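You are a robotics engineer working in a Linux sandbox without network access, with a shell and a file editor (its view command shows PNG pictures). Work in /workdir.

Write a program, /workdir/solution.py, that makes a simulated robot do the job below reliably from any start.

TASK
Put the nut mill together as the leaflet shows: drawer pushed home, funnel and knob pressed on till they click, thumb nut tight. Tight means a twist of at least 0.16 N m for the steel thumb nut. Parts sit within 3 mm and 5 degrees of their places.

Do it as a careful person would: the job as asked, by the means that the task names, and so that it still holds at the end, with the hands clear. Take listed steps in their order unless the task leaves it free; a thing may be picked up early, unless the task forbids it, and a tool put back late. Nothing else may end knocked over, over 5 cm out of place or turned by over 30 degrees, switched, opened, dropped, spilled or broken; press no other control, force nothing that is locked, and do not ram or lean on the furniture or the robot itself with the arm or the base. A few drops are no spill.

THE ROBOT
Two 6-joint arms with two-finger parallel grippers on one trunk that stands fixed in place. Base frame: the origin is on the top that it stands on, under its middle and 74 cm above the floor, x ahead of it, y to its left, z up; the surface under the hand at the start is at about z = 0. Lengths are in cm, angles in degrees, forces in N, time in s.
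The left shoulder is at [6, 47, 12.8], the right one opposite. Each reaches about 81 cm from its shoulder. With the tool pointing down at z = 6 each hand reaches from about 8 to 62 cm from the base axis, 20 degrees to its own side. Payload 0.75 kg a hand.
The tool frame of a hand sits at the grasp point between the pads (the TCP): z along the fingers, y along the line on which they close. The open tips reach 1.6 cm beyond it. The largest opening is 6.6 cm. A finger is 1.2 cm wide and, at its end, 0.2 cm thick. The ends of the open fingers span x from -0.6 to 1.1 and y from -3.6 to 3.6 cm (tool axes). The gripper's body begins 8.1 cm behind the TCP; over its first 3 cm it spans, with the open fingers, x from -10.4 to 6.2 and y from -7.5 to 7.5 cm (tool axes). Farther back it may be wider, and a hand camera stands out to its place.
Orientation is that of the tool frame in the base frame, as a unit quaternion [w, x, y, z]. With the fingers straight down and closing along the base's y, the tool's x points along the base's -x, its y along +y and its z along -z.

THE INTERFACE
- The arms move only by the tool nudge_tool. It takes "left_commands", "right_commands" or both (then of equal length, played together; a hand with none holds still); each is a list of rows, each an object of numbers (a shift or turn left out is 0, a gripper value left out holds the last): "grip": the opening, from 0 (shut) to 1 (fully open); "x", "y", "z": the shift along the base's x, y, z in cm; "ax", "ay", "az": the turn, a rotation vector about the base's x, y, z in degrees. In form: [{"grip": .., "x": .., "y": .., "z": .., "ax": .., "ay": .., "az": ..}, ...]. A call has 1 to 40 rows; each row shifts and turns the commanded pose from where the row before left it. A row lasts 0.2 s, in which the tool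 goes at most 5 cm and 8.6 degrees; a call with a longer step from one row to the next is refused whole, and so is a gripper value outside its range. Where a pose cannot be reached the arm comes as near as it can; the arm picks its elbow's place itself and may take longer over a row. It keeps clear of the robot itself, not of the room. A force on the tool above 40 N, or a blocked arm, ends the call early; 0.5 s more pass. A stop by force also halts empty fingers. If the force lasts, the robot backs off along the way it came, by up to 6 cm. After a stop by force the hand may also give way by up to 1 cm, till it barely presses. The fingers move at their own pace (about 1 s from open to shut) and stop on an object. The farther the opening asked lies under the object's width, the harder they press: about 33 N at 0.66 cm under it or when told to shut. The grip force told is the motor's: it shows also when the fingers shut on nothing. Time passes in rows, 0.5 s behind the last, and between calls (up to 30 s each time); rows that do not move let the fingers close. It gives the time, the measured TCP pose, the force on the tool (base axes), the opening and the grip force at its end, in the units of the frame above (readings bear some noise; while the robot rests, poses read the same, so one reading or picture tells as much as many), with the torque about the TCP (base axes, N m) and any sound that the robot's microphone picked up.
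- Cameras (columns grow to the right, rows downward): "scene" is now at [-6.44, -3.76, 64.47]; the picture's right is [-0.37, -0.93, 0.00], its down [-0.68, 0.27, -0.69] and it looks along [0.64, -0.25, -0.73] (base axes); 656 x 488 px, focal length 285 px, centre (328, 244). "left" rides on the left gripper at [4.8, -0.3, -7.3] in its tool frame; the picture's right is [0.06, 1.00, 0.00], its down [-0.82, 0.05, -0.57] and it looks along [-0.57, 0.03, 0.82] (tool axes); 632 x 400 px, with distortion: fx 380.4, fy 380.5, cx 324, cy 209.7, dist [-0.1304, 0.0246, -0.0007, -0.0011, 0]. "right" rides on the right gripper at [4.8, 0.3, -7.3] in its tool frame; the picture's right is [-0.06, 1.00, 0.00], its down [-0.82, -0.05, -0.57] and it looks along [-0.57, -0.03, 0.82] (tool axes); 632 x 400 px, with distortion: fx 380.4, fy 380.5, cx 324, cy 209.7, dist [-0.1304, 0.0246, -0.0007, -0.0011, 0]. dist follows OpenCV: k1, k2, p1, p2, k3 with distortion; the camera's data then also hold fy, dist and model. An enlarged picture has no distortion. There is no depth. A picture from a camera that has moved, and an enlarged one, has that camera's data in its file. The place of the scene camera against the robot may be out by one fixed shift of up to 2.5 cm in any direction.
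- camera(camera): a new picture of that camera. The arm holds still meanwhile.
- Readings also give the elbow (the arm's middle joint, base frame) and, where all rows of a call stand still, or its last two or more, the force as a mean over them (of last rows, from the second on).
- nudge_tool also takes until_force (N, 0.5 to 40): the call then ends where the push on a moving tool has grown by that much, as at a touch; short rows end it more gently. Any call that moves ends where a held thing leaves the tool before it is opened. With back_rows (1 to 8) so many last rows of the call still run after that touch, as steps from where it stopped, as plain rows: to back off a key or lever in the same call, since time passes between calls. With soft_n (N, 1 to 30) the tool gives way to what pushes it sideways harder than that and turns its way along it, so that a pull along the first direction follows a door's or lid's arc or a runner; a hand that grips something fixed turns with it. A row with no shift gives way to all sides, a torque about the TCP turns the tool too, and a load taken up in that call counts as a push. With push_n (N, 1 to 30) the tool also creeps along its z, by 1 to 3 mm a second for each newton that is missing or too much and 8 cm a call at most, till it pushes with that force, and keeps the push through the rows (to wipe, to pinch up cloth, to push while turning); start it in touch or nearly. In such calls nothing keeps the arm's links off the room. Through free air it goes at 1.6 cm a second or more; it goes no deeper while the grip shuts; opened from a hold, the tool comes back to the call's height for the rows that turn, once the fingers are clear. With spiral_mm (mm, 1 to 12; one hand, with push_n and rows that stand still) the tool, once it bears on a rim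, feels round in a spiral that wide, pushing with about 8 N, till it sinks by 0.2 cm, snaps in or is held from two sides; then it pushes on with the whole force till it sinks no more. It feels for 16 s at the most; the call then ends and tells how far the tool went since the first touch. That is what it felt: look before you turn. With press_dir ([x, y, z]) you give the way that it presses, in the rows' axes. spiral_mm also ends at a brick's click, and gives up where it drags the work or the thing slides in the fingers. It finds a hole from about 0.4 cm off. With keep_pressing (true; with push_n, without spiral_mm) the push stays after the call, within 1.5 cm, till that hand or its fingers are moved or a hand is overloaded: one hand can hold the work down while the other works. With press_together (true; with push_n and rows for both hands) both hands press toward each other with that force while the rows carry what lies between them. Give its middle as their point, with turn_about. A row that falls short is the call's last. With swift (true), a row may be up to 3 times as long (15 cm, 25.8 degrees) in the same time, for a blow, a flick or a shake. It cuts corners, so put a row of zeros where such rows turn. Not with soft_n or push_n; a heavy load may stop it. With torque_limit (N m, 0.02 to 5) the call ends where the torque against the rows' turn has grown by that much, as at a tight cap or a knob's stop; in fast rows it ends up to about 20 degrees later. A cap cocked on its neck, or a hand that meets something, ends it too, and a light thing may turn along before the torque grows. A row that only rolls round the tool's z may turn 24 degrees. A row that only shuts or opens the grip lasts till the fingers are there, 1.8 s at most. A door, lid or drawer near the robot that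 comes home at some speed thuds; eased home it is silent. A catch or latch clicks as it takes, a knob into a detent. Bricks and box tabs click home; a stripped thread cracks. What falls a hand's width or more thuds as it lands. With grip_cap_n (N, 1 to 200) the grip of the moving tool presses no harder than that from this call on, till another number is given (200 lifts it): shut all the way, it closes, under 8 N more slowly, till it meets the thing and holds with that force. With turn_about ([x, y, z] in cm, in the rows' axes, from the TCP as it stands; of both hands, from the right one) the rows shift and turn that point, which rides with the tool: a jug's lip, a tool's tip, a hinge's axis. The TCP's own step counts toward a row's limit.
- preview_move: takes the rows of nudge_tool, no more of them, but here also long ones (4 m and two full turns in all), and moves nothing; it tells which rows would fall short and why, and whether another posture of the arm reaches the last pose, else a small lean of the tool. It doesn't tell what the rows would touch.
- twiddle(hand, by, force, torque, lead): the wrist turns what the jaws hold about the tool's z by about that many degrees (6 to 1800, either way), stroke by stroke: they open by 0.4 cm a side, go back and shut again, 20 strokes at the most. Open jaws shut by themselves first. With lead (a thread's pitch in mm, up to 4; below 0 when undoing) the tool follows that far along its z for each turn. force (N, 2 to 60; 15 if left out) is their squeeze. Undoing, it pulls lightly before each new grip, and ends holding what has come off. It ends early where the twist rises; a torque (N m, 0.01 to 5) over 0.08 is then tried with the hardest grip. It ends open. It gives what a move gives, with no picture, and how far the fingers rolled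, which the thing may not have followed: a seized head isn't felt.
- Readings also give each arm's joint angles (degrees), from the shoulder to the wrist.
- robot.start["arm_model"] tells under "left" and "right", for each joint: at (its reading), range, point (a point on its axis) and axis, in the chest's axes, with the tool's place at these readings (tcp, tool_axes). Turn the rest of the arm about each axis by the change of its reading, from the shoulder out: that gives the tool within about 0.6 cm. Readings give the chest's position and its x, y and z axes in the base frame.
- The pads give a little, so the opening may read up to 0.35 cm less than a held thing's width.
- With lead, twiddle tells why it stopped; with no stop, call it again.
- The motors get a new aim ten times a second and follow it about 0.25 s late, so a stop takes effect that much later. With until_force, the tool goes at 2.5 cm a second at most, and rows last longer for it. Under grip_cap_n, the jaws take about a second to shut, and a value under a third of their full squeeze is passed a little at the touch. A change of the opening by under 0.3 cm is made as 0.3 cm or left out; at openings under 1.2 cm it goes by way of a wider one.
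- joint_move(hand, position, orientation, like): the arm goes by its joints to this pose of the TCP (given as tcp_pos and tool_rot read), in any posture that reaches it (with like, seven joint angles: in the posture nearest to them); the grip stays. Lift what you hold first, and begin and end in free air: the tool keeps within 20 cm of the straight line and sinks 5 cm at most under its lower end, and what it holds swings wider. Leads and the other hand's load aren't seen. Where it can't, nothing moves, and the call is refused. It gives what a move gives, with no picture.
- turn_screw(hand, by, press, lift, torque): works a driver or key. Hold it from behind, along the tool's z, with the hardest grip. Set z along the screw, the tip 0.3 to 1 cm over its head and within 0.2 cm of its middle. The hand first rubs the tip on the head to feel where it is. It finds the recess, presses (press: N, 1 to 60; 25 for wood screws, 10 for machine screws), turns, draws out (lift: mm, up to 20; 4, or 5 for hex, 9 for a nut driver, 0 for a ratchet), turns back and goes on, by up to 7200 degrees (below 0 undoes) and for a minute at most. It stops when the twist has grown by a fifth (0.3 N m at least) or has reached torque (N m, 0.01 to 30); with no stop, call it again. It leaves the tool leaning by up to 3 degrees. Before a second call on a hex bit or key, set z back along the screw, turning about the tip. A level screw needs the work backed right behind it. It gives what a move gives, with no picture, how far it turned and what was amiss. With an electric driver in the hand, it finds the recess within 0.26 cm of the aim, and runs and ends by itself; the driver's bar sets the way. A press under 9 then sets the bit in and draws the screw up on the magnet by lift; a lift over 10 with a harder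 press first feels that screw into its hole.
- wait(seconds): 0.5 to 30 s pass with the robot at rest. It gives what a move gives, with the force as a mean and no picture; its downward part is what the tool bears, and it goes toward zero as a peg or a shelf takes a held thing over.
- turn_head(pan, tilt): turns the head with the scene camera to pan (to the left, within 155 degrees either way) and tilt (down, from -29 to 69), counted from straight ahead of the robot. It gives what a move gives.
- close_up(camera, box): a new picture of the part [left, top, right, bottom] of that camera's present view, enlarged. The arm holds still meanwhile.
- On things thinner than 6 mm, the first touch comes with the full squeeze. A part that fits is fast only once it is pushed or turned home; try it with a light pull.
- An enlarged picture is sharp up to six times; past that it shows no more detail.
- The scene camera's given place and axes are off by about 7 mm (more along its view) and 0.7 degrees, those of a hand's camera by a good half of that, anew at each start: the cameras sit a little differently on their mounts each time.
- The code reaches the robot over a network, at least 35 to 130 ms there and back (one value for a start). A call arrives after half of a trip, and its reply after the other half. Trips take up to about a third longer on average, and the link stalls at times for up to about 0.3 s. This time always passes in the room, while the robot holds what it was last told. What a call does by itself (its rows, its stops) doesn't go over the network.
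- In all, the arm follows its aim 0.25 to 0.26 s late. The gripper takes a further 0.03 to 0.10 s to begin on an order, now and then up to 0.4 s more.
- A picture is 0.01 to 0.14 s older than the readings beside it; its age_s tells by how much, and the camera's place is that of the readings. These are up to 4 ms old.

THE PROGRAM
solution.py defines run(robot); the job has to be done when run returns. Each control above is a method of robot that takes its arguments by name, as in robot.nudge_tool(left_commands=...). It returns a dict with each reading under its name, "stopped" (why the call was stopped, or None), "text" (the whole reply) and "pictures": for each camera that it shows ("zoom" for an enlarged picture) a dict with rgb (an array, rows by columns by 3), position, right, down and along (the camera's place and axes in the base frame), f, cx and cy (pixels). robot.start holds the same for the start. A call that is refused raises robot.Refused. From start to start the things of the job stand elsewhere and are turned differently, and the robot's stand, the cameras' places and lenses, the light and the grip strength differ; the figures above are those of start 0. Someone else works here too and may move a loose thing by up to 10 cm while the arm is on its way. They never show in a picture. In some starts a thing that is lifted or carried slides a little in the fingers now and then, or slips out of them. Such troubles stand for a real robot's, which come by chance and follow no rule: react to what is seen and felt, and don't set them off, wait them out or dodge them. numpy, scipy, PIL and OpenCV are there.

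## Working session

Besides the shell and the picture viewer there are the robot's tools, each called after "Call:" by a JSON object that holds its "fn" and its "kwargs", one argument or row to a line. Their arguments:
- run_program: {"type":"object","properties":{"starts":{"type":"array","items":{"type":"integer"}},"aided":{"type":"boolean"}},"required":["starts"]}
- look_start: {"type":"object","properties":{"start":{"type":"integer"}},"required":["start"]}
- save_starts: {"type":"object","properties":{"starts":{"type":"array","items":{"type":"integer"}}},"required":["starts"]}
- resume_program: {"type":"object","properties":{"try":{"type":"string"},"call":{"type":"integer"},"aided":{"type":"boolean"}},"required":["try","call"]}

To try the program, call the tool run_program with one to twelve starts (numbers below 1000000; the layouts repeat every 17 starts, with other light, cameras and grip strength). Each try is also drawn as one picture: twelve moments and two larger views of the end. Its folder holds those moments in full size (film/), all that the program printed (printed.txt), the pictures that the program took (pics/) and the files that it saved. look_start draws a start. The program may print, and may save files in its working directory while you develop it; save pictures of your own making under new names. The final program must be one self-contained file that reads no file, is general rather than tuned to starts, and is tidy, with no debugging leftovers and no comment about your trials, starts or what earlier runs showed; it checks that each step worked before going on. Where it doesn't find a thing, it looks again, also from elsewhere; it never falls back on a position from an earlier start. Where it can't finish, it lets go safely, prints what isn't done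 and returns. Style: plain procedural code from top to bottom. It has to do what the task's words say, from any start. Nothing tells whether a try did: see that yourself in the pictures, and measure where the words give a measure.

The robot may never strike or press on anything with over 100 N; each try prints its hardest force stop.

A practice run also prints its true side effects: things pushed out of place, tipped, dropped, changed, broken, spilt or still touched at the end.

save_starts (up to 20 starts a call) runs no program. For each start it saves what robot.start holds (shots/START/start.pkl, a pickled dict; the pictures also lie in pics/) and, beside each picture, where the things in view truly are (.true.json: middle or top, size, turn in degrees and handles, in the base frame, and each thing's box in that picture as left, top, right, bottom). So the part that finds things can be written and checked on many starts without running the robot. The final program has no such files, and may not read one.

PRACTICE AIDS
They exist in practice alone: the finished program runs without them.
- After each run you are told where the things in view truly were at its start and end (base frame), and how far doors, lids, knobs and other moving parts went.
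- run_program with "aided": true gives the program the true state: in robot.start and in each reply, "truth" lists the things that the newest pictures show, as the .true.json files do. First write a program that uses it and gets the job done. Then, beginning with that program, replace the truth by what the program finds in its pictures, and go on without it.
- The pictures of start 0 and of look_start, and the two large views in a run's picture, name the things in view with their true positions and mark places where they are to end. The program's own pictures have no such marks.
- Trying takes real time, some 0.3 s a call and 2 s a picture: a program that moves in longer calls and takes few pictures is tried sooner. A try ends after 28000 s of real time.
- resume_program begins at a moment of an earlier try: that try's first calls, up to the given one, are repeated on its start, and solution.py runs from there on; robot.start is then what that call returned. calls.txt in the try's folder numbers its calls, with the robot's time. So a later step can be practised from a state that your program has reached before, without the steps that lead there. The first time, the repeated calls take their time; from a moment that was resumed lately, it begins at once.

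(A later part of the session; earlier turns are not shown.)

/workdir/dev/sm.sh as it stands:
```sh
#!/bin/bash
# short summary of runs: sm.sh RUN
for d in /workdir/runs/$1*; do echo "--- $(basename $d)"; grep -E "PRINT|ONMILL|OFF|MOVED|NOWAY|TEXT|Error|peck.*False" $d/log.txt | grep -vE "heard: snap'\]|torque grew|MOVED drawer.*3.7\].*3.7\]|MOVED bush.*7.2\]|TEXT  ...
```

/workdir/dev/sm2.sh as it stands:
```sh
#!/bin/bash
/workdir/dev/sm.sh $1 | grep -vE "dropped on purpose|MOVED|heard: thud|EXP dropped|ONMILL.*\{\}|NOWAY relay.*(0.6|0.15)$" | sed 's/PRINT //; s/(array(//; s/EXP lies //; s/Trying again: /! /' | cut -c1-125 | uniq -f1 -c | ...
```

Call:
{"fn": "run_program", "kwargs": {
  "starts": [95,96,97,98,99,100,101,102,103,104,105,106],
  "aided": true
}}

```text
start 95: the program ran to its end; ended at 990 s after 607 calls; force stops 0; side effects: none; picture: runs/053_start95/film.png
truly, at the start (base frame, cm): red mill body middle [31.4, -18.1, 9.2], turned -91.0 degrees; wooden mill drawer middle [21.8, 6.5, 2.3], turned -27.0 degrees; toothed ring middle [42.6, 14.2, 1.5], turned 177.0 degrees; grinding cone middle [37.3, -5.0, 4.3], turned 0.0 degrees; iron crank middle [46.8, -47.4, 1.1], turned -71.0 degrees; black washer middle [21.7, -50.0, 0.4], turned 48.0 degrees; cream feed funnel middle [44.7, -33.3, 3.2], turned 90.0 degrees; wooden crank knob middle [27.5, -43.2, 1.6], turned 78.0 degrees; steel thumb nut middle [33.1, -34.7, 0.8], turned -26.0 degrees; long sleeve middle [46.0, 46.5, 5.6], turned 90.0 degrees; steel spout middle [38.7, 42.7, 2.0], turned 90.0 degrees; filler base middle [27.5, 55.5, 8.7], turned -90.0 degrees; green portion slide middle [29.5, 35.3, 1.6], turned 0.0 degrees; hopper middle [44.5, 33.0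, 3.9], turned 90.0 degrees; long sleeve middle [46.0, 64.5, 5.6], turned 90.0 degrees; peg board middle [46.0, 55.5, 1.5], turned -90.0 degrees
truly, at the end (base frame, cm): red mill body middle [31.4, -18.1, 9.2], turned -91.0 degrees; wooden mill drawer middle [33.3, -18.0, 3.7], turned -91.0 degrees; toothed ring middle [35.3, -18.2, 9.0], turned 89.0 degrees; brass bush middle [35.3, -18.1, 7.2], turned -37.0 degrees; grinding cone middle [35.3, -18.2, 12.0], turned -1.0 degrees; iron crank middle [35.2, -22.3, 15.8], turned -91.0 degrees; black washer middle [35.4, -18.2, 16.8], turned 101.0 degrees; cream feed funnel middle [35.3, -18.2, 10.7], turned 132.0 degrees; wooden crank knob middle [35.1, -26.8, 16.9], turned 85.0 degrees; steel thumb nut middle [35.3, -18.2, 18.0], turned -6.0 degrees; long sleeve middle [46.0, 46.5, 5.6], turned 90.0 degrees; steel spout middle [38.7, 42.7, 2.0], turned 90.0 degrees; filler base middle [27.5, 55.5, 8.7], turned -90.0 degrees; green portion slide middle [29.5, 35.3, 1.6], turned 0.0 degrees; hopper middle [44.5, 33.0, 3.9], turned 90.0 degrees; long sleeve middle [46.0, 64.5, 5.6], turned 90.0 degrees

start 96: the program ran to its end; ended at 1171 s after 672 calls; force stops 0; side effects: none; picture: runs/053_start96/film.png
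truly, at the start (base frame, cm): red mill body middle [31.3, -10.2, 9.2], turned -77.0 degrees; wooden mill drawer middle [20.3, 9.6, 2.3], turned -99.0 degrees; toothed ring middle [46.9, 9.3, 1.5], turned -10.0 degrees; grinding cone middle [39.4, 9.3, 4.3], turned 45.0 degrees; iron crank middle [29.1, -31.7, 1.1], turned 28.0 degrees; black washer middle [25.1, -40.5, 0.4], turned -119.0 degrees; cream feed funnel middle [44.4, -31.0, 3.2], turned 91.0 degrees; wooden crank knob middle [18.5, -29.9, 1.6], turned -22.0 degrees; steel thumb nut middle [44.5, -42.3, 0.8], turned -38.0 degrees; green hopper lid middle [29.5, 23.0, 1.6], turned 90.0 degrees; hopper middle [44.5, 33.0, 3.9], turned 90.0 degrees; leaflet middle [61.9, -17.0, 13.3], turned -90.0 degrees; green portion slide middle [29.5, 35.3, 1.6], turned 0.0 degrees; steel spout middle [38.7, 42.7, 2.0], turned 90.0 degrees
truly, at the end (base frame, cm): red mill body middle [31.3, -10.2, 9.2], turned -77.0 degrees; wooden mill drawer middle [33.3, -9.8, 3.7], turned -77.0 degrees; toothed ring middle [35.1, -9.4, 9.0], turned -77.0 degrees; brass bush middle [35.2, -9.3, 7.2], turned -73.0 degrees; grinding cone middle [35.2, -9.3, 12.0], turned -79.0 degrees; iron crank middle [36.0, -13.4, 15.8], turned -78.0 degrees; black washer middle [35.2, -9.3, 16.8], turned -72.0 degrees; cream feed funnel middle [35.2, -9.3, 10.7], turned 121.0 degrees; wooden crank knob middle [36.9, -17.8, 16.9], turned -41.0 degrees; steel thumb nut middle [35.2, -9.3, 18.0], turned 14.0 degrees; long sleeve middle [46.0, 46.5, 5.6], turned 90.0 degrees; steel spout middle [38.7, 42.7, 2.0], turned 90.0 degrees; filler base middle [27.5, 55.5, 8.7], turned -90.0 degrees; green portion slide middle [29.5, 35.3, 1.6],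 turned 0.0 degrees; hopper middle [44.5, 33.0, 3.9], turned 90.0 degrees; long sleeve middle [46.0, 64.5, 5.6], turned 90.0 degrees

start 97: the program ran to its end; ended at 1285 s after 785 calls; force stops 0; side effects: none; picture: runs/053_start97/film.png
truly, at the start (base frame, cm): red mill body middle [33.2, -18.1, 9.2], turned -89.0 degrees; wooden mill drawer middle [21.2, 2.2, 2.3], turned -173.0 degrees; toothed ring middle [43.6, -3.0, 1.5], turned -95.0 degrees; brass bush middle [37.6, 11.0, 0.5], turned 136.0 degrees; grinding cone middle [43.9, 18.0, 4.3], turned 19.0 degrees; iron crank middle [47.7, -46.7, 1.1], turned -175.0 degrees; black washer middle [48.4, -12.9, 0.4], turned -111.0 degrees; cream feed funnel middle [42.0, -35.8, 3.2], turned 82.0 degrees; wooden crank knob middle [48.1, -22.0, 1.6], turned -130.0 degrees; steel thumb nut middle [14.0, -35.0, 0.8], turned 77.0 degrees; green hopper lid middle [29.5, 23.0, 1.6], turned 90.0 degrees; leaflet middle [61.9, -17.0, 13.3], turned -90.0 degrees; hopper middle [44.5, 33.0, 3.9], turned 90.0 degrees; green portion slide middle [29.5, 35.3, 1.6], turned 0.0 degrees
truly, at the end (base frame, cm): red mill body middle [33.2, -18.1, 9.2], turned -89.0 degrees; wooden mill drawer middle [35.1, -17.9, 3.7], turned -89.0 degrees; toothed ring middle [37.0, -18.0, 9.0], turned -90.0 degrees; brass bush middle [37.1, -18.0, 7.2], turned 65.0 degrees; grinding cone middle [37.1, -18.0, 12.0], turned -89.0 degrees; iron crank middle [37.2, -22.1, 15.8], turned -89.0 degrees; black washer middle [37.1, -18.0, 16.8], turned 126.0 degrees; cream feed funnel middle [37.1, -18.0, 10.7], turned 75.0 degrees; wooden crank knob middle [37.2, -26.6, 16.9], turned 104.0 degrees; steel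 thumb nut middle [37.1, -18.0, 18.0], turned 76.0 degrees; long sleeve middle [46.0, 46.5, 5.6], turned 90.0 degrees; steel spout middle [38.7, 42.7, 2.0], turned 90.0 degrees; filler base middle [27.5, 55.5, 8.7], turned -90.0 degrees; green portion slide middle [29.5, 35.3, 1.6], turned 0.0 degrees; hopper middle [44.5, 33.0, 3.9], turned 90.0 degrees; long sleeve middle [46.0, 64.5, 5.6], turned 90.0 degrees

start 98: the program ran to its end; ended at 1080 s after 641 calls; force stops 0; side effects: none; picture: runs/053_start98/film.png
truly, at the start (base frame, cm): red mill body middle [32.1, -17.0, 9.2], turned -90.0 degrees; wooden mill drawer middle [31.1, -1.7, 2.3], turned -84.0 degrees; toothed ring middle [44.0, -3.6, 1.5], turned -84.0 degrees; brass bush middle [18.6, 3.1, 0.5], turned -56.0 degrees; grinding cone middle [25.5, 9.3, 4.3], turned -131.0 degrees; iron crank middle [26.0, -36.7, 1.1], turned 138.0 degrees; black washer middle [13.3, -10.0, 0.4], turned -127.0 degrees; cream feed funnel middle [42.1, -35.1, 3.2], turned 2.0 degrees; wooden crank knob middle [7.0, -20.0, 1.6], turned 151.0 degrees; steel thumb nut middle [47.3, -21.8, 0.8], turned 125.0 degrees; long sleeve middle [46.0, 46.5, 5.6], turned 90.0 degrees; steel spout middle [38.7, 42.7, 2.0], turned 90.0 degrees; hopper middle [44.5, 33.0, 3.9], turned 90.0 degrees; long sleeve middle [46.0, 64.5, 5.6], turned 90.0 degrees; peg board middle [46.0, 55.5, 1.5], turned -90.0 degrees; leaflet middle [61.8, 55.5, 13.3], turned -90.0 degrees
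truly, at the end (base frame, cm): red mill body middle [32.1, -17.0, 9.2], turned -90.0 degrees; wooden mill drawer middle [34.1, -16.9, 3.7], turned -90.0 degrees; toothed ring middle [36.0, -17.0, 9.0], turned -90.0 degrees; grinding cone middle [36.0, -17.0, 12.0], turned -180.0 degrees; iron crank middle [36.1, -21.1, 15.8], turned -90.0 degrees; black washer middle [36.1, -17.0, 16.8], turned -151.0 degrees; cream feed funnel middle [36.0, -17.0, 10.7], turned -1.0 degrees; wooden crank knob middle [36.1, -25.6, 16.9], turned 80.0 degrees; steel thumb nut middle [36.0, -17.0, 18.0], turned 143.0 degrees; long sleeve middle [46.0, 46.5, 5.6], turned 90.0 degrees; steel spout middle [38.7, 42.7, 2.0], turned 90.0 degrees; filler base middle [27.5, 55.5, 8.7], turned -90.0 degrees; green portion slide middle [29.5, 35.3, 1.6], turned 0.0 degrees; hopper middle [44.5, 33.0, 3.9], turned 90.0 degrees; peg board middle [46.0, 55.5, 1.5], turned -90.0 degrees; leaflet middle [61.8, 55.5, 13.3], turned -90.0 degrees

start 99: the program ran to its end; ended at 1221 s after 719 calls; force stops 0; side effects: none; picture: runs/053_start99/film.png
truly, at the start (base frame, cm): red mill body middle [32.9, -17.8, 9.2], turned -88.0 degrees; wooden mill drawer middle [18.2, 1.3, 2.3], turned -115.0 degrees; toothed ring middle [45.5, 4.0, 1.5], turned -32.0 degrees; grinding cone middle [41.2, 12.0, 4.3], turned -20.0 degrees; iron crank middle [11.9, -17.3, 1.1], turned -76.0 degrees; cream feed funnel middle [38.6, -39.1, 3.2], turned 100.0 degrees; wooden crank knob middle [23.5, -51.2, 1.6], turned 80.0 degrees; steel thumb nut middle [28.0, -37.2, 0.8], turned -135.0 degrees; green hopper lid middle [29.5, 23.0, 1.6], turned 90.0 degrees; leaflet middle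 [61.9, -17.0, 13.3], turned -90.0 degrees; hopper middle [44.5, 33.0, 3.9], turned 90.0 degrees; green portion slide middle [29.5, 35.3, 1.6], turned 0.0 degrees
truly, at the end (base frame, cm): red mill body middle [32.9, -17.8, 9.2], turned -88.0 degrees; wooden mill drawer middle [34.9, -17.8, 3.7], turned -88.0 degrees; toothed ring middle [36.8, -17.6, 9.0], turned -88.0 degrees; brass bush middle [36.8, -17.7, 7.2], turned -21.0 degrees; grinding cone middle [36.9, -17.6, 12.0], turned -89.0 degrees; iron crank middle [37.0, -21.7, 15.8], turned -89.0 degrees; black washer middle [36.9, -17.6, 16.8], turned -167.0 degrees; cream feed funnel middle [36.8, -17.6, 10.7], turned 156.0 degrees; wooden crank knob middle [37.1, -26.3, 16.9], turned 49.0 degrees; steel thumb nut middle [36.8, -17.6, 18.0], turned -111.0 degrees; long sleeve middle [46.0, 46.5, 5.6], turned 90.0 degrees; steel spout middle [38.7, 42.7, 2.0], turned 90.0 degrees; filler base middle [27.5, 55.5, 8.7], turned -90.0 degrees; green portion slide middle [29.5, 35.3, 1.6], turned 0.0 degrees; hopper middle [44.5, 33.0, 3.9], turned 90.0 degrees; long sleeve middle [46.0, 64.5, 5.6], turned 90.0 degrees

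start 100: the program ran to its end; ended at 1137 s after 668 calls; force stops 0; side effects: none; picture: runs/053_start100/film.png
truly, at the start (base frame, cm): red mill body middle [29.7, -17.0, 9.2], turned -90.0 degrees; wooden mill drawer middle [25.1, 1.7, 2.3], turned -118.0 degrees; toothed ring middle [45.7, -5.1, 1.5], turned 92.0 degrees; brass bush middle [41.3, 19.7, 0.5], turned -163.0 degrees; grinding cone middle [38.0, 11.8, 4.3], turned 161.0 degrees; iron crank middle [28.7, -36.7, 1.1], turned 79.0 degrees; black washer middle [46.4, -14.5, 0.4], turned -157.0 degrees; cream feed funnel middle [43.8, -33.1, 3.2], turned 94.0 degrees; wooden crank knob middle [11.5, -27.7, 1.6], turned -52.0 degrees; steel thumb nut middle [37.1, -45.0, 0.8], turned 131.0 degrees; green hopper lid middle [29.5, 23.0, 1.6], turned 90.0 degrees; hopper middle [44.5, 33.0, 3.9], turned 90.0 degrees; leaflet middle [62.1, -20.6, 13.3], turned -90.0 degrees; green portion slide middle [29.5, 35.3, 1.6], turned 0.0 degrees
truly, at the end (base frame, cm): red mill body middle [29.7, -17.0, 9.2], turned -90.0 degrees; wooden mill drawer middle [31.6, -17.0, 3.7], turned -90.0 degrees; toothed ring middle [33.5, -17.0, 9.0], turned 91.0 degrees; grinding cone middle [33.6, -16.9, 12.0], turned 90.0 degrees; iron crank middle [33.6, -21.1, 15.8], turned -90.0 degrees; black washer middle [33.6, -17.0, 16.8], turned -136.0 degrees; cream feed funnel middle [33.6, -16.9, 10.7], turned 139.0 degrees; wooden crank knob middle [33.5, -25.6, 16.9], turned -85.0 degrees; steel thumb nut middle [33.6, -16.9, 18.0], turned 172.0 degrees; long sleeve middle [46.0, 46.5, 5.6], turned 90.0 degrees; steel spout middle [38.7, 42.7, 2.0], turned 90.0 degrees; filler base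 middle [27.5, 55.5, 8.7], turned -90.0 degrees; green portion slide middle [29.5, 35.3, 1.6], turned 0.0 degrees; hopper middle [44.5, 33.0, 3.9], turned 90.0 degrees; long sleeve middle [46.0, 64.5, 5.6], turned 90.0 degrees; peg board middle [46.0, 55.5, 1.5], turned -90.0 degrees

start 101: the program ran to its end; ended at 1137 s after 673 calls; force stops 0; side effects: none; picture: runs/053_start101/film.png
truly, at the start (base frame, cm): red mill body middle [31.6, -17.6, 9.2], turned -87.0 degrees; wooden mill drawer middle [21.4, 6.3, 2.3], turned 69.0 degrees; toothed ring middle [33.9, 5.2, 1.5], turned -91.0 degrees; brass bush middle [41.6, 10.0, 0.5], turned 83.0 degrees; grinding cone middle [43.7, -3.6, 4.3], turned 22.0 degrees; iron crank middle [2.3, -28.6, 1.1], turned 113.0 degrees; black washer middle [21.0, -32.7, 0.4], turned 153.0 degrees; cream feed funnel middle [40.0, -39.7, 3.2], turned 159.0 degrees; wooden crank knob middle [24.7, -45.5, 1.6], turned 141.0 degrees; steel thumb nut middle [47.1, -17.6, 0.8], turned 4.0 degrees; long sleeve middle [46.0, 46.5, 5.6], turned 90.0 degrees; steel spout middle [38.7, 42.7, 2.0], turned 90.0 degrees; hopper middle [44.5, 33.0, 3.9], turned 90.0 degrees; long sleeve middle [46.0, 64.5, 5.6], turned 90.0 degrees; peg board middle [46.0, 55.5, 1.5], turned -90.0 degrees; green portion slide middle [29.5, 35.3, 1.6], turned 0.0 degrees
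truly, at the end (base frame, cm): red mill body middle [31.6, -17.6, 9.2], turned -87.0 degrees; wooden mill drawer middle [33.6, -17.4, 3.7], turned -87.0 degrees; toothed ring middle [35.5, -17.4, 9.0], turned -87.0 degrees; brass bush middle [35.5, -17.4, 7.2], turned -14.0 degrees; grinding cone middle [35.5, -17.4, 12.0], turned 2.0 degrees; iron crank middle [35.7, -21.5, 15.8], turned -88.0 degrees; black washer middle [35.6, -17.4, 16.8], turned 170.0 degrees; cream feed funnel middle [35.5, -17.4, 10.7], turned -176.0 degrees; wooden crank knob middle [35.9, -26.0, 16.9], turned 168.0 degrees; steel thumb nut middle [35.5, -17.4, 18.0], turned 40.0 degrees; long sleeve middle [46.0, 46.5, 5.6], turned 90.0 degrees; steel spout middle [38.7, 42.7, 2.0], turned 90.0 degrees; green portion slide middle [29.5, 35.3, 1.6], turned 0.0 degrees; hopper middle [44.5, 33.0, 3.9], turned 90.0 degrees; filler base middle [27.5, 55.5, 8.7], turned -90.0 degrees; green hopper lid middle [29.5, 23.0, 1.6], turned 90.0 degrees

start 102: the program ran to its end; ended at 1120 s after 680 calls; force stops 0; side effects: none; picture: runs/053_start102/film.png
truly, at the start (base frame, cm): red mill body middle [33.6, -17.5, 9.2], turned -94.0 degrees; wooden mill drawer middle [28.9, 3.2, 2.3], turned -100.0 degrees; toothed ring middle [47.5, 10.5, 1.5], turned -2.0 degrees; brass bush middle [32.3, 13.6, 0.5], turned -131.0 degrees; grinding cone middle [37.2, 14.9, 4.3], turned -84.0 degrees; iron crank middle [25.3, -36.6, 1.1], turned -56.0 degrees; black washer middle [43.5, -4.6, 0.4], turned -29.0 degrees; cream feed funnel middle [40.2, -34.2, 3.2], turned 100.0 degrees; wooden crank knob middle [39.2, -48.6, 1.6], turned 163.0 degrees; steel thumb nut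 middle [19.1, -26.2, 0.8], turned -89.0 degrees; green hopper lid middle [29.5, 23.0, 1.6], turned 90.0 degrees; hopper middle [44.5, 33.0, 3.9], turned 90.0 degrees; green portion slide middle [29.5, 35.3, 1.6], turned 0.0 degrees; leaflet middle [61.5, -15.8, 13.3], turned -89.0 degrees; steel spout middle [38.7, 42.7, 2.0], turned 90.0 degrees; long sleeve middle [46.0, 46.5, 5.6], turned 90.0 degrees
truly, at the end (base frame, cm): red mill body middle [33.6, -17.5, 9.2], turned -94.0 degrees; wooden mill drawer middle [35.6, -17.7, 3.7], turned -94.0 degrees; toothed ring middle [37.5, -17.8, 9.0], turned -94.0 degrees; grinding cone middle [37.5, -17.8, 12.0], turned 85.0 degrees; iron crank middle [37.2, -21.9, 15.8], turned -95.0 degrees; black washer middle [37.5, -17.9, 16.8], turned -14.0 degrees; cream feed funnel middle [37.5, -17.8, 10.7], turned 96.0 degrees; wooden crank knob middle [36.8, -26.4, 16.9], turned -152.0 degrees; steel thumb nut middle [37.5, -17.8, 18.0], turned -108.0 degrees; long sleeve middle [46.0, 46.5, 5.6], turned 90.0 degrees; steel spout middle [38.7, 42.7, 2.0], turned 90.0 degrees; green portion slide middle [29.5, 35.3, 1.6], turned 0.0 degrees; filler base middle [27.5, 55.5, 8.7], turned -90.0 degrees; hopper middle [44.5, 33.0, 3.9], turned 90.0 degrees; long sleeve middle [46.0, 64.5, 5.6], turned 90.0 degrees; peg board middle [46.0, 55.5, 1.5], turned -90.0 degrees

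start 103: the program ran to its end; ended at 1265 s after 746 calls; force stops 0; side effects: none; picture: runs/053_start103/film.png
truly, at the start (base frame, cm): red mill body middle [32.1, -17.0, 9.2], turned -90.0 degrees; wooden mill drawer middle [18.5, 2.3, 2.3], turned -122.0 degrees; toothed ring middle [49.3, 12.0, 1.5], turned 171.0 degrees; brass bush middle [39.4, 0.1, 0.5], turned 114.0 degrees; grinding cone middle [14.8, -10.9, 4.3], turned 179.0 degrees; iron crank middle [46.9, -15.4, 1.1], turned 89.0 degrees; black washer middle [4.2, -32.4, 0.4], turned 139.0 degrees; cream feed funnel middle [36.5, -33.2, 3.2], turned 90.0 degrees; wooden crank knob middle [33.3, -48.2, 1.6], turned -88.0 degrees; steel thumb nut middle [11.8, -16.8, 0.8], turned 129.0 degrees; long sleeve middle [46.0, 46.5, 5.6], turned 90.0 degrees; steel spout middle [38.7, 42.7, 2.0], turned 90.0 degrees; hopper middle [44.5, 33.0, 3.9], turned 90.0 degrees; long sleeve middle [46.0, 64.5, 5.6], turned 90.0 degrees; peg board middle [46.0, 55.5, 1.5], turned -90.0 degrees; green portion slide middle [29.5, 35.3, 1.6], turned 0.0 degrees
truly, at the end (base frame, cm): red mill body middle [32.1, -17.0, 9.2], turned -90.0 degrees; wooden mill drawer middle [34.1, -17.1, 3.7], turned -90.0 degrees; toothed ring middle [36.0, -17.0, 9.0], turned 90.0 degrees; brass bush middle [36.0, -16.9, 7.2], turned -6.0 degrees; grinding cone middle [36.0, -17.0, 12.0], turned 179.0 degrees; iron crank middle [36.0, -21.1, 15.8], turned -91.0 degrees; black washer middle [36.1, -17.0, 16.8], turned 116.0 degrees; cream feed funnel middle [36.0, -17.0, 10.7], turned 91.0 degrees; wooden crank knob middle [35.9, -25.6, 16.9], turned -35.0 degrees; steel thumb nut middle [36.0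, -17.0, 18.0], turned 109.0 degrees; long sleeve middle [46.0, 46.5, 5.6], turned 90.0 degrees; steel spout middle [38.7, 42.7, 2.0], turned 90.0 degrees; filler base middle [27.5, 55.5, 8.7], turned -90.0 degrees; green portion slide middle [29.5, 35.3, 1.6], turned 0.0 degrees; hopper middle [44.5, 33.0, 3.9], turned 90.0 degrees; peg board middle [46.0, 55.5, 1.5], turned -90.0 degrees

start 104: the program ran to its end; ended at 1056 s after 625 calls; force stops 0; side effects: none; picture: runs/053_start104/film.png
truly, at the start (base frame, cm): red mill body middle [32.1, -16.2, 9.2], turned -93.0 degrees; wooden mill drawer middle [15.1, 4.4, 2.3], turned 177.0 degrees; toothed ring middle [38.3, 11.2, 1.5], turned 21.0 degrees; brass bush middle [46.4, -11.1, 0.5], turned 135.0 degrees; grinding cone middle [46.0, 16.8, 4.3], turned 15.0 degrees; iron crank middle [21.3, -34.1, 1.1], turned 97.0 degrees; black washer middle [35.8, -0.2, 0.4], turned -89.0 degrees; cream feed funnel middle [42.8, -37.7, 3.2], turned -164.0 degrees; wooden crank knob middle [11.5, -15.2, 1.6], turned 119.0 degrees; steel thumb nut middle [33.7, -49.4, 0.8], turned -30.0 degrees; green hopper lid middle [29.5, 23.0, 1.6], turned 90.0 degrees; leaflet middle [61.4, -20.8, 13.3], turned -90.0 degrees; hopper middle [44.5, 33.0, 3.9], turned 90.0 degrees; green portion slide middle [29.5, 35.3, 1.6], turned 0.0 degrees; steel spout middle [38.7, 42.7, 2.0], turned 90.0 degrees; long sleeve middle [46.0, 46.5, 5.6], turned 90.0 degrees
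truly, at the end (base frame, cm): red mill body middle [32.1, -16.2, 9.2], turned -93.0 degrees; wooden mill drawer middle [34.1, -16.2, 3.7], turned -93.0 degrees; toothed ring middle [36.0, -16.4, 9.0], turned -93.0 degrees; brass bush middle [36.0, -16.4, 7.2], turned 164.0 degrees; grinding cone middle [36.0, -16.4, 12.0], turned -92.0 degrees; iron crank middle [35.9, -20.5, 15.8], turned -92.0 degrees; black washer middle [36.1, -16.4, 16.8], turned -96.0 degrees; cream feed funnel middle [36.0, -16.4, 10.7], turned -151.0 degrees; wooden crank knob middle [35.7, -25.0, 16.9], turned 45.0 degrees; steel thumb nut middle [36.0, -16.4, 18.0], turned 33.0 degrees; long sleeve middle [46.0, 46.5, 5.6], turned 90.0 degrees; steel spout middle [38.7, 42.7, 2.0], turned 90.0 degrees; green portion slide middle [29.5, 35.3, 1.6], turned 0.0 degrees; hopper middle [44.5, 33.0, 3.9], turned 90.0 degrees; filler base middle [27.5, 55.5, 8.7], turned -90.0 degrees; green hopper lid middle [29.5, 23.0, 1.6], turned 90.0 degrees

start 105: the program ran to its end; ended at 1426 s after 837 calls; force stops 0; side effects: none; picture: runs/053_start105/film.png
truly, at the start (base frame, cm): red mill body middle [31.7, -15.1, 9.2], turned -78.0 degrees; wooden mill drawer middle [21.6, 5.3, 2.3], turned 49.0 degrees; toothed ring middle [36.8, 1.3, 1.5], turned -167.0 degrees; brass bush middle [40.7, 8.7, 0.5], turned -11.0 degrees; grinding cone middle [35.5, 11.0, 4.3], turned 12.0 degrees; iron crank middle [22.4, -32.4, 1.1], turned 95.0 degrees; black washer middle [14.4, -35.4, 0.4], turned -5.0 degrees; cream feed funnel middle [37.5, -37.5, 3.2], turned -7.0 degrees; wooden crank knob middle [24.2, -41.9, 1.6], turned 138.0 degrees; steel thumb nut middle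 [12.5, -22.4, 0.8], turned -167.0 degrees; long sleeve middle [46.0, 46.5, 5.6], turned 90.0 degrees; steel spout middle [38.7, 42.7, 2.0], turned 90.0 degrees; hopper middle [44.5, 33.0, 3.9], turned 90.0 degrees; peg board middle [46.0, 55.5, 1.5], turned -90.0 degrees; green portion slide middle [29.5, 35.3, 1.6], turned 0.0 degrees; long sleeve middle [46.0, 64.5, 5.6], turned 90.0 degrees
truly, at the end (base frame, cm): red mill body middle [31.7, -15.1, 9.2], turned -78.0 degrees; wooden mill drawer middle [33.7, -14.8, 3.7], turned -78.0 degrees; toothed ring middle [35.5, -14.3, 9.0], turned 103.0 degrees; grinding cone middle [35.6, -14.2, 12.0], turned 12.0 degrees; iron crank middle [36.4, -18.3, 15.8], turned -78.0 degrees; black washer middle [35.6, -14.3, 16.8], turned 23.0 degrees; cream feed funnel middle [35.5, -14.2, 10.7], turned 0.0 degrees; wooden crank knob middle [37.3, -22.7, 16.9], turned 161.0 degrees; steel thumb nut middle [35.5, -14.2, 18.0], turned 118.0 degrees; long sleeve middle [46.0, 46.5, 5.6], turned 90.0 degrees; steel spout middle [38.7, 42.7, 2.0], turned 90.0 degrees; filler base middle [27.5, 55.5, 8.7], turned -90.0 degrees; green portion slide middle [29.5, 35.3, 1.6], turned 0.0 degrees; hopper middle [44.5, 33.0, 3.9], turned 90.0 degrees; long sleeve middle [46.0, 64.5, 5.6], turned 90.0 degrees; peg board middle [46.0, 55.5, 1.5], turned -90.0 degrees

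start 106: the program ran to its end; ended at 1104 s after 708 calls; force stops 0; side effects: none; picture: runs/053_start106/film.png
truly, at the start (base frame, cm): red mill body middle [33.5, -16.0, 9.2], turned -88.0 degrees; wooden mill drawer middle [29.6, -0.5, 2.3], turned -90.0 degrees; toothed ring middle [44.5, -0.1, 1.5], turned 130.0 degrees; brass bush middle [33.0, 8.3, 0.5], turned -160.0 degrees; grinding cone middle [43.5, 13.2, 4.3], turned -122.0 degrees; iron crank middle [37.4, -48.8, 1.1], turned 1.0 degrees; black washer middle [46.2, -29.2, 0.4], turned 152.0 degrees; cream feed funnel middle [34.6, -37.3, 3.2], turned 106.0 degrees; wooden crank knob middle [13.3, -32.3, 1.6], turned -89.0 degrees; steel thumb nut middle [18.2, -27.5, 0.8], turned 20.0 degrees; green hopper lid middle [29.5, 23.0, 1.6], turned 90.0 degrees; hopper middle [44.5, 33.0, 3.9], turned 90.0 degrees; leaflet middle [61.2, -19.4, 13.3], turned -90.0 degrees; green portion slide middle [29.5, 35.3, 1.6], turned 0.0 degrees
truly, at the end (base frame, cm): red mill body middle [33.5, -16.0, 9.2], turned -88.0 degrees; wooden mill drawer middle [35.4, -15.8, 3.7], turned -88.0 degrees; toothed ring middle [37.3, -15.9, 9.0], turned 91.0 degrees; brass bush middle [37.4, -15.8, 7.2], turned 145.0 degrees; grinding cone middle [37.4, -15.8, 12.0], turned -178.0 degrees; iron crank middle [37.5, -20.0, 15.8], turned -88.0 degrees; black washer middle [37.4, -15.9, 16.8], turned 170.0 degrees; cream feed funnel middle [37.4, -15.8, 10.7], turned 122.0 degrees; wooden crank knob middle [37.6, -24.5, 16.9], turned -138.0 degrees; steel thumb nut middle [37.4, -15.8, 18.0], turned 4.0 degrees; long sleeve middle [46.0, 46.5, 5.6], turned 90.0 degrees; steel spout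 middle [38.7, 42.7, 2.0], turned 90.0 degrees; filler base middle [27.5, 55.5, 8.7], turned -90.0 degrees; green portion slide middle [29.5, 35.3, 1.6], turned 0.0 degrees; hopper middle [44.5, 33.0, 3.9], turned 90.0 degrees; long sleeve middle [46.0, 64.5, 5.6], turned 90.0 degrees
```

```bash
cd /workdir && dev/sm2.sh 053
```

```text
--- 053_start100
[668] The nut mill is assembled.
[668] SEAT knob 0.03 sup 0.88 0.04 -0.04 -0.11 -0.67 0.40 59.62 true ('0.02 -0.10 -0.21 5.00', 4) o 88
--- 053_start101
[242] !  in row 8 (left hand): the held thing left the tool.
[260] OFF ring 0.03 1.65 2.82 84.62 -35.73 34.57
[284] ! the ring needs another hold.
[673] The nut mill is assembled.
[673] SEAT knob 0.05 sup 0.96 0.05 -0.05 -0.11 -0.03 0.43 118.77 true ('0.03 -0.05 -0.21 -105.00', 4) o 92
--- 053_start102
[413] ! the crank is not where it was.
[680] The nut mill is assembled.
[680] SEAT knob -0.05 sup 0.96 0.03 -0.03 -0.19 0.02 1.01 139.61 true ('0.07 -0.09 -0.21 -58.00', 4) o 88
--- 053_start103
[163] ! the drawer is not in the hand.
[746] The nut mill is assembled.
[746] SEAT knob 0.05 sup 0.98 0.02 -0.06 -0.09 -0.02 0.39 139.61 true ('0.02 -0.10 -0.21 55.00', 4) o 98
--- 053_start104
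[625] The nut mill is assembled.
[625] SEAT knob 0.03 sup 0.97 0.03 0.13 -0.11 -0.09 -0.24 20.23 true ('0.02 0.16 -0.21 138.00', 4) o 82
--- 053_start105
      2 [105] !  in row 6 (right hand): the held thing left the tool.
[288] NOWAY right 71.78 40.20 64.81 -29.54 92.18 -65.33 -> 111.97 19.63 112.64 -49.23 83.14 138.00
[288] ! the right arm has no clear way.
[318] ! the ring needs another hold.
[621] !  in row 6 (right hand): the held thing left the tool.
[634] OFF nut -4.14 2.52 1.55 18.68 179.03 0.00
[837] The nut mill is assembled.
[837] SEAT knob 0.05 sup 0.9 0.07 -0.03 -0.08 0.35 0.77 99.53 true ('0.02 -0.00 -0.21 -121.00', 4) o 121
--- 053_start106
[423] peck crank False 1.35
[431] peck crank False 1.32
[452] peck crank False 1.37
[466] peck crank False 1.29
[479] peck crank False 1.46
[708] The nut mill is assembled.
[708] SEAT knob 0.07 sup 0.9 0.02 0.03 -0.06 -0.32 0.17 39.76 true ('0.06 -0.10 -0.21 -50.00', 4) o 87
--- 053_start95
[607] The nut mill is assembled.
[607] SEAT knob 0.03 sup 0.92 0.04 -0.02 -0.09 -0.86 1.12 99.25 true ('0.05 -0.05 -0.21 176.00', 4) o 80
--- 053_start96
[56] OFF ring -0.05 0.17 -0.18 0.00 0.00 -23.68
[112] ! the fingers met something on their way to the drawer.
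[672] The nut mill is assembled.
[672] SEAT knob 0.04 sup 0.93 0.07 -0.09 -0.10 -0.50 0.58 59.29 true ('0.08 -0.15 -0.21 36.00', 3) o 86
--- 053_start97
[668] ! the knob is not where it was.
[677] OFF knob 0.76 0.84 3.52 119.52 -44.88 0.00
[785] The nut mill is assembled.
[785] SEAT knob 0.06 sup 0.96 0.01 0.01 -0.05 -0.27 -1.09 -120.26 true ('-0.01 -0.05 -0.21 -167.00', 4) o 105
--- 053_start98
[78] ! the ring is not where it was.
[641] The nut mill is assembled.
[641] SEAT knob 0.03 sup 0.98 0.05 0.09 -0.10 -0.45 -0.22 20.40 true ('0.02 0.10 -0.21 170.00', 4) o 86
--- 053_start99
[243] !  in row 6 (left hand): the held thing left the tool.
[398] ! the funnel is not where it was.
[719] The nut mill is assembled.
[719] SEAT knob 0.07 sup 0.98 0.00 -0.07 -0.06 -0.60 0.77 59.02 true ('0.06 0.00 -0.21 137.00', 4) o 100
```

```bash
cd /workdir; ls runs/053_start95 | head -30; ls runs/053_start95/film
```

```text
calls.pkl
calls.txt
film
film.png
job_bush_169.txt
job_cone_270.txt
job_crank_388.txt
job_drawer_74.txt
job_funnel_329.txt
job_knob_544.txt
job_nut_448.txt
job_ring_212.txt
job_washer_419.txt
log.txt
o001.jpg
o002.jpg
o003.jpg
o004.jpg
o005.jpg
o006.jpg
o007.jpg
o008.jpg
o009.jpg
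o010.jpg
o011.jpg
o012.jpg
o013.jpg
o014.jpg
o015.jpg
o016.jpg
00_0s.png
01_20s.png
02_73s.png
03_108s.png
04_181s.png
05_237s.png
06_298s.png
07_425s.png
08_589s.png
09_726s.png
10_856s.png
11_990s.png
```

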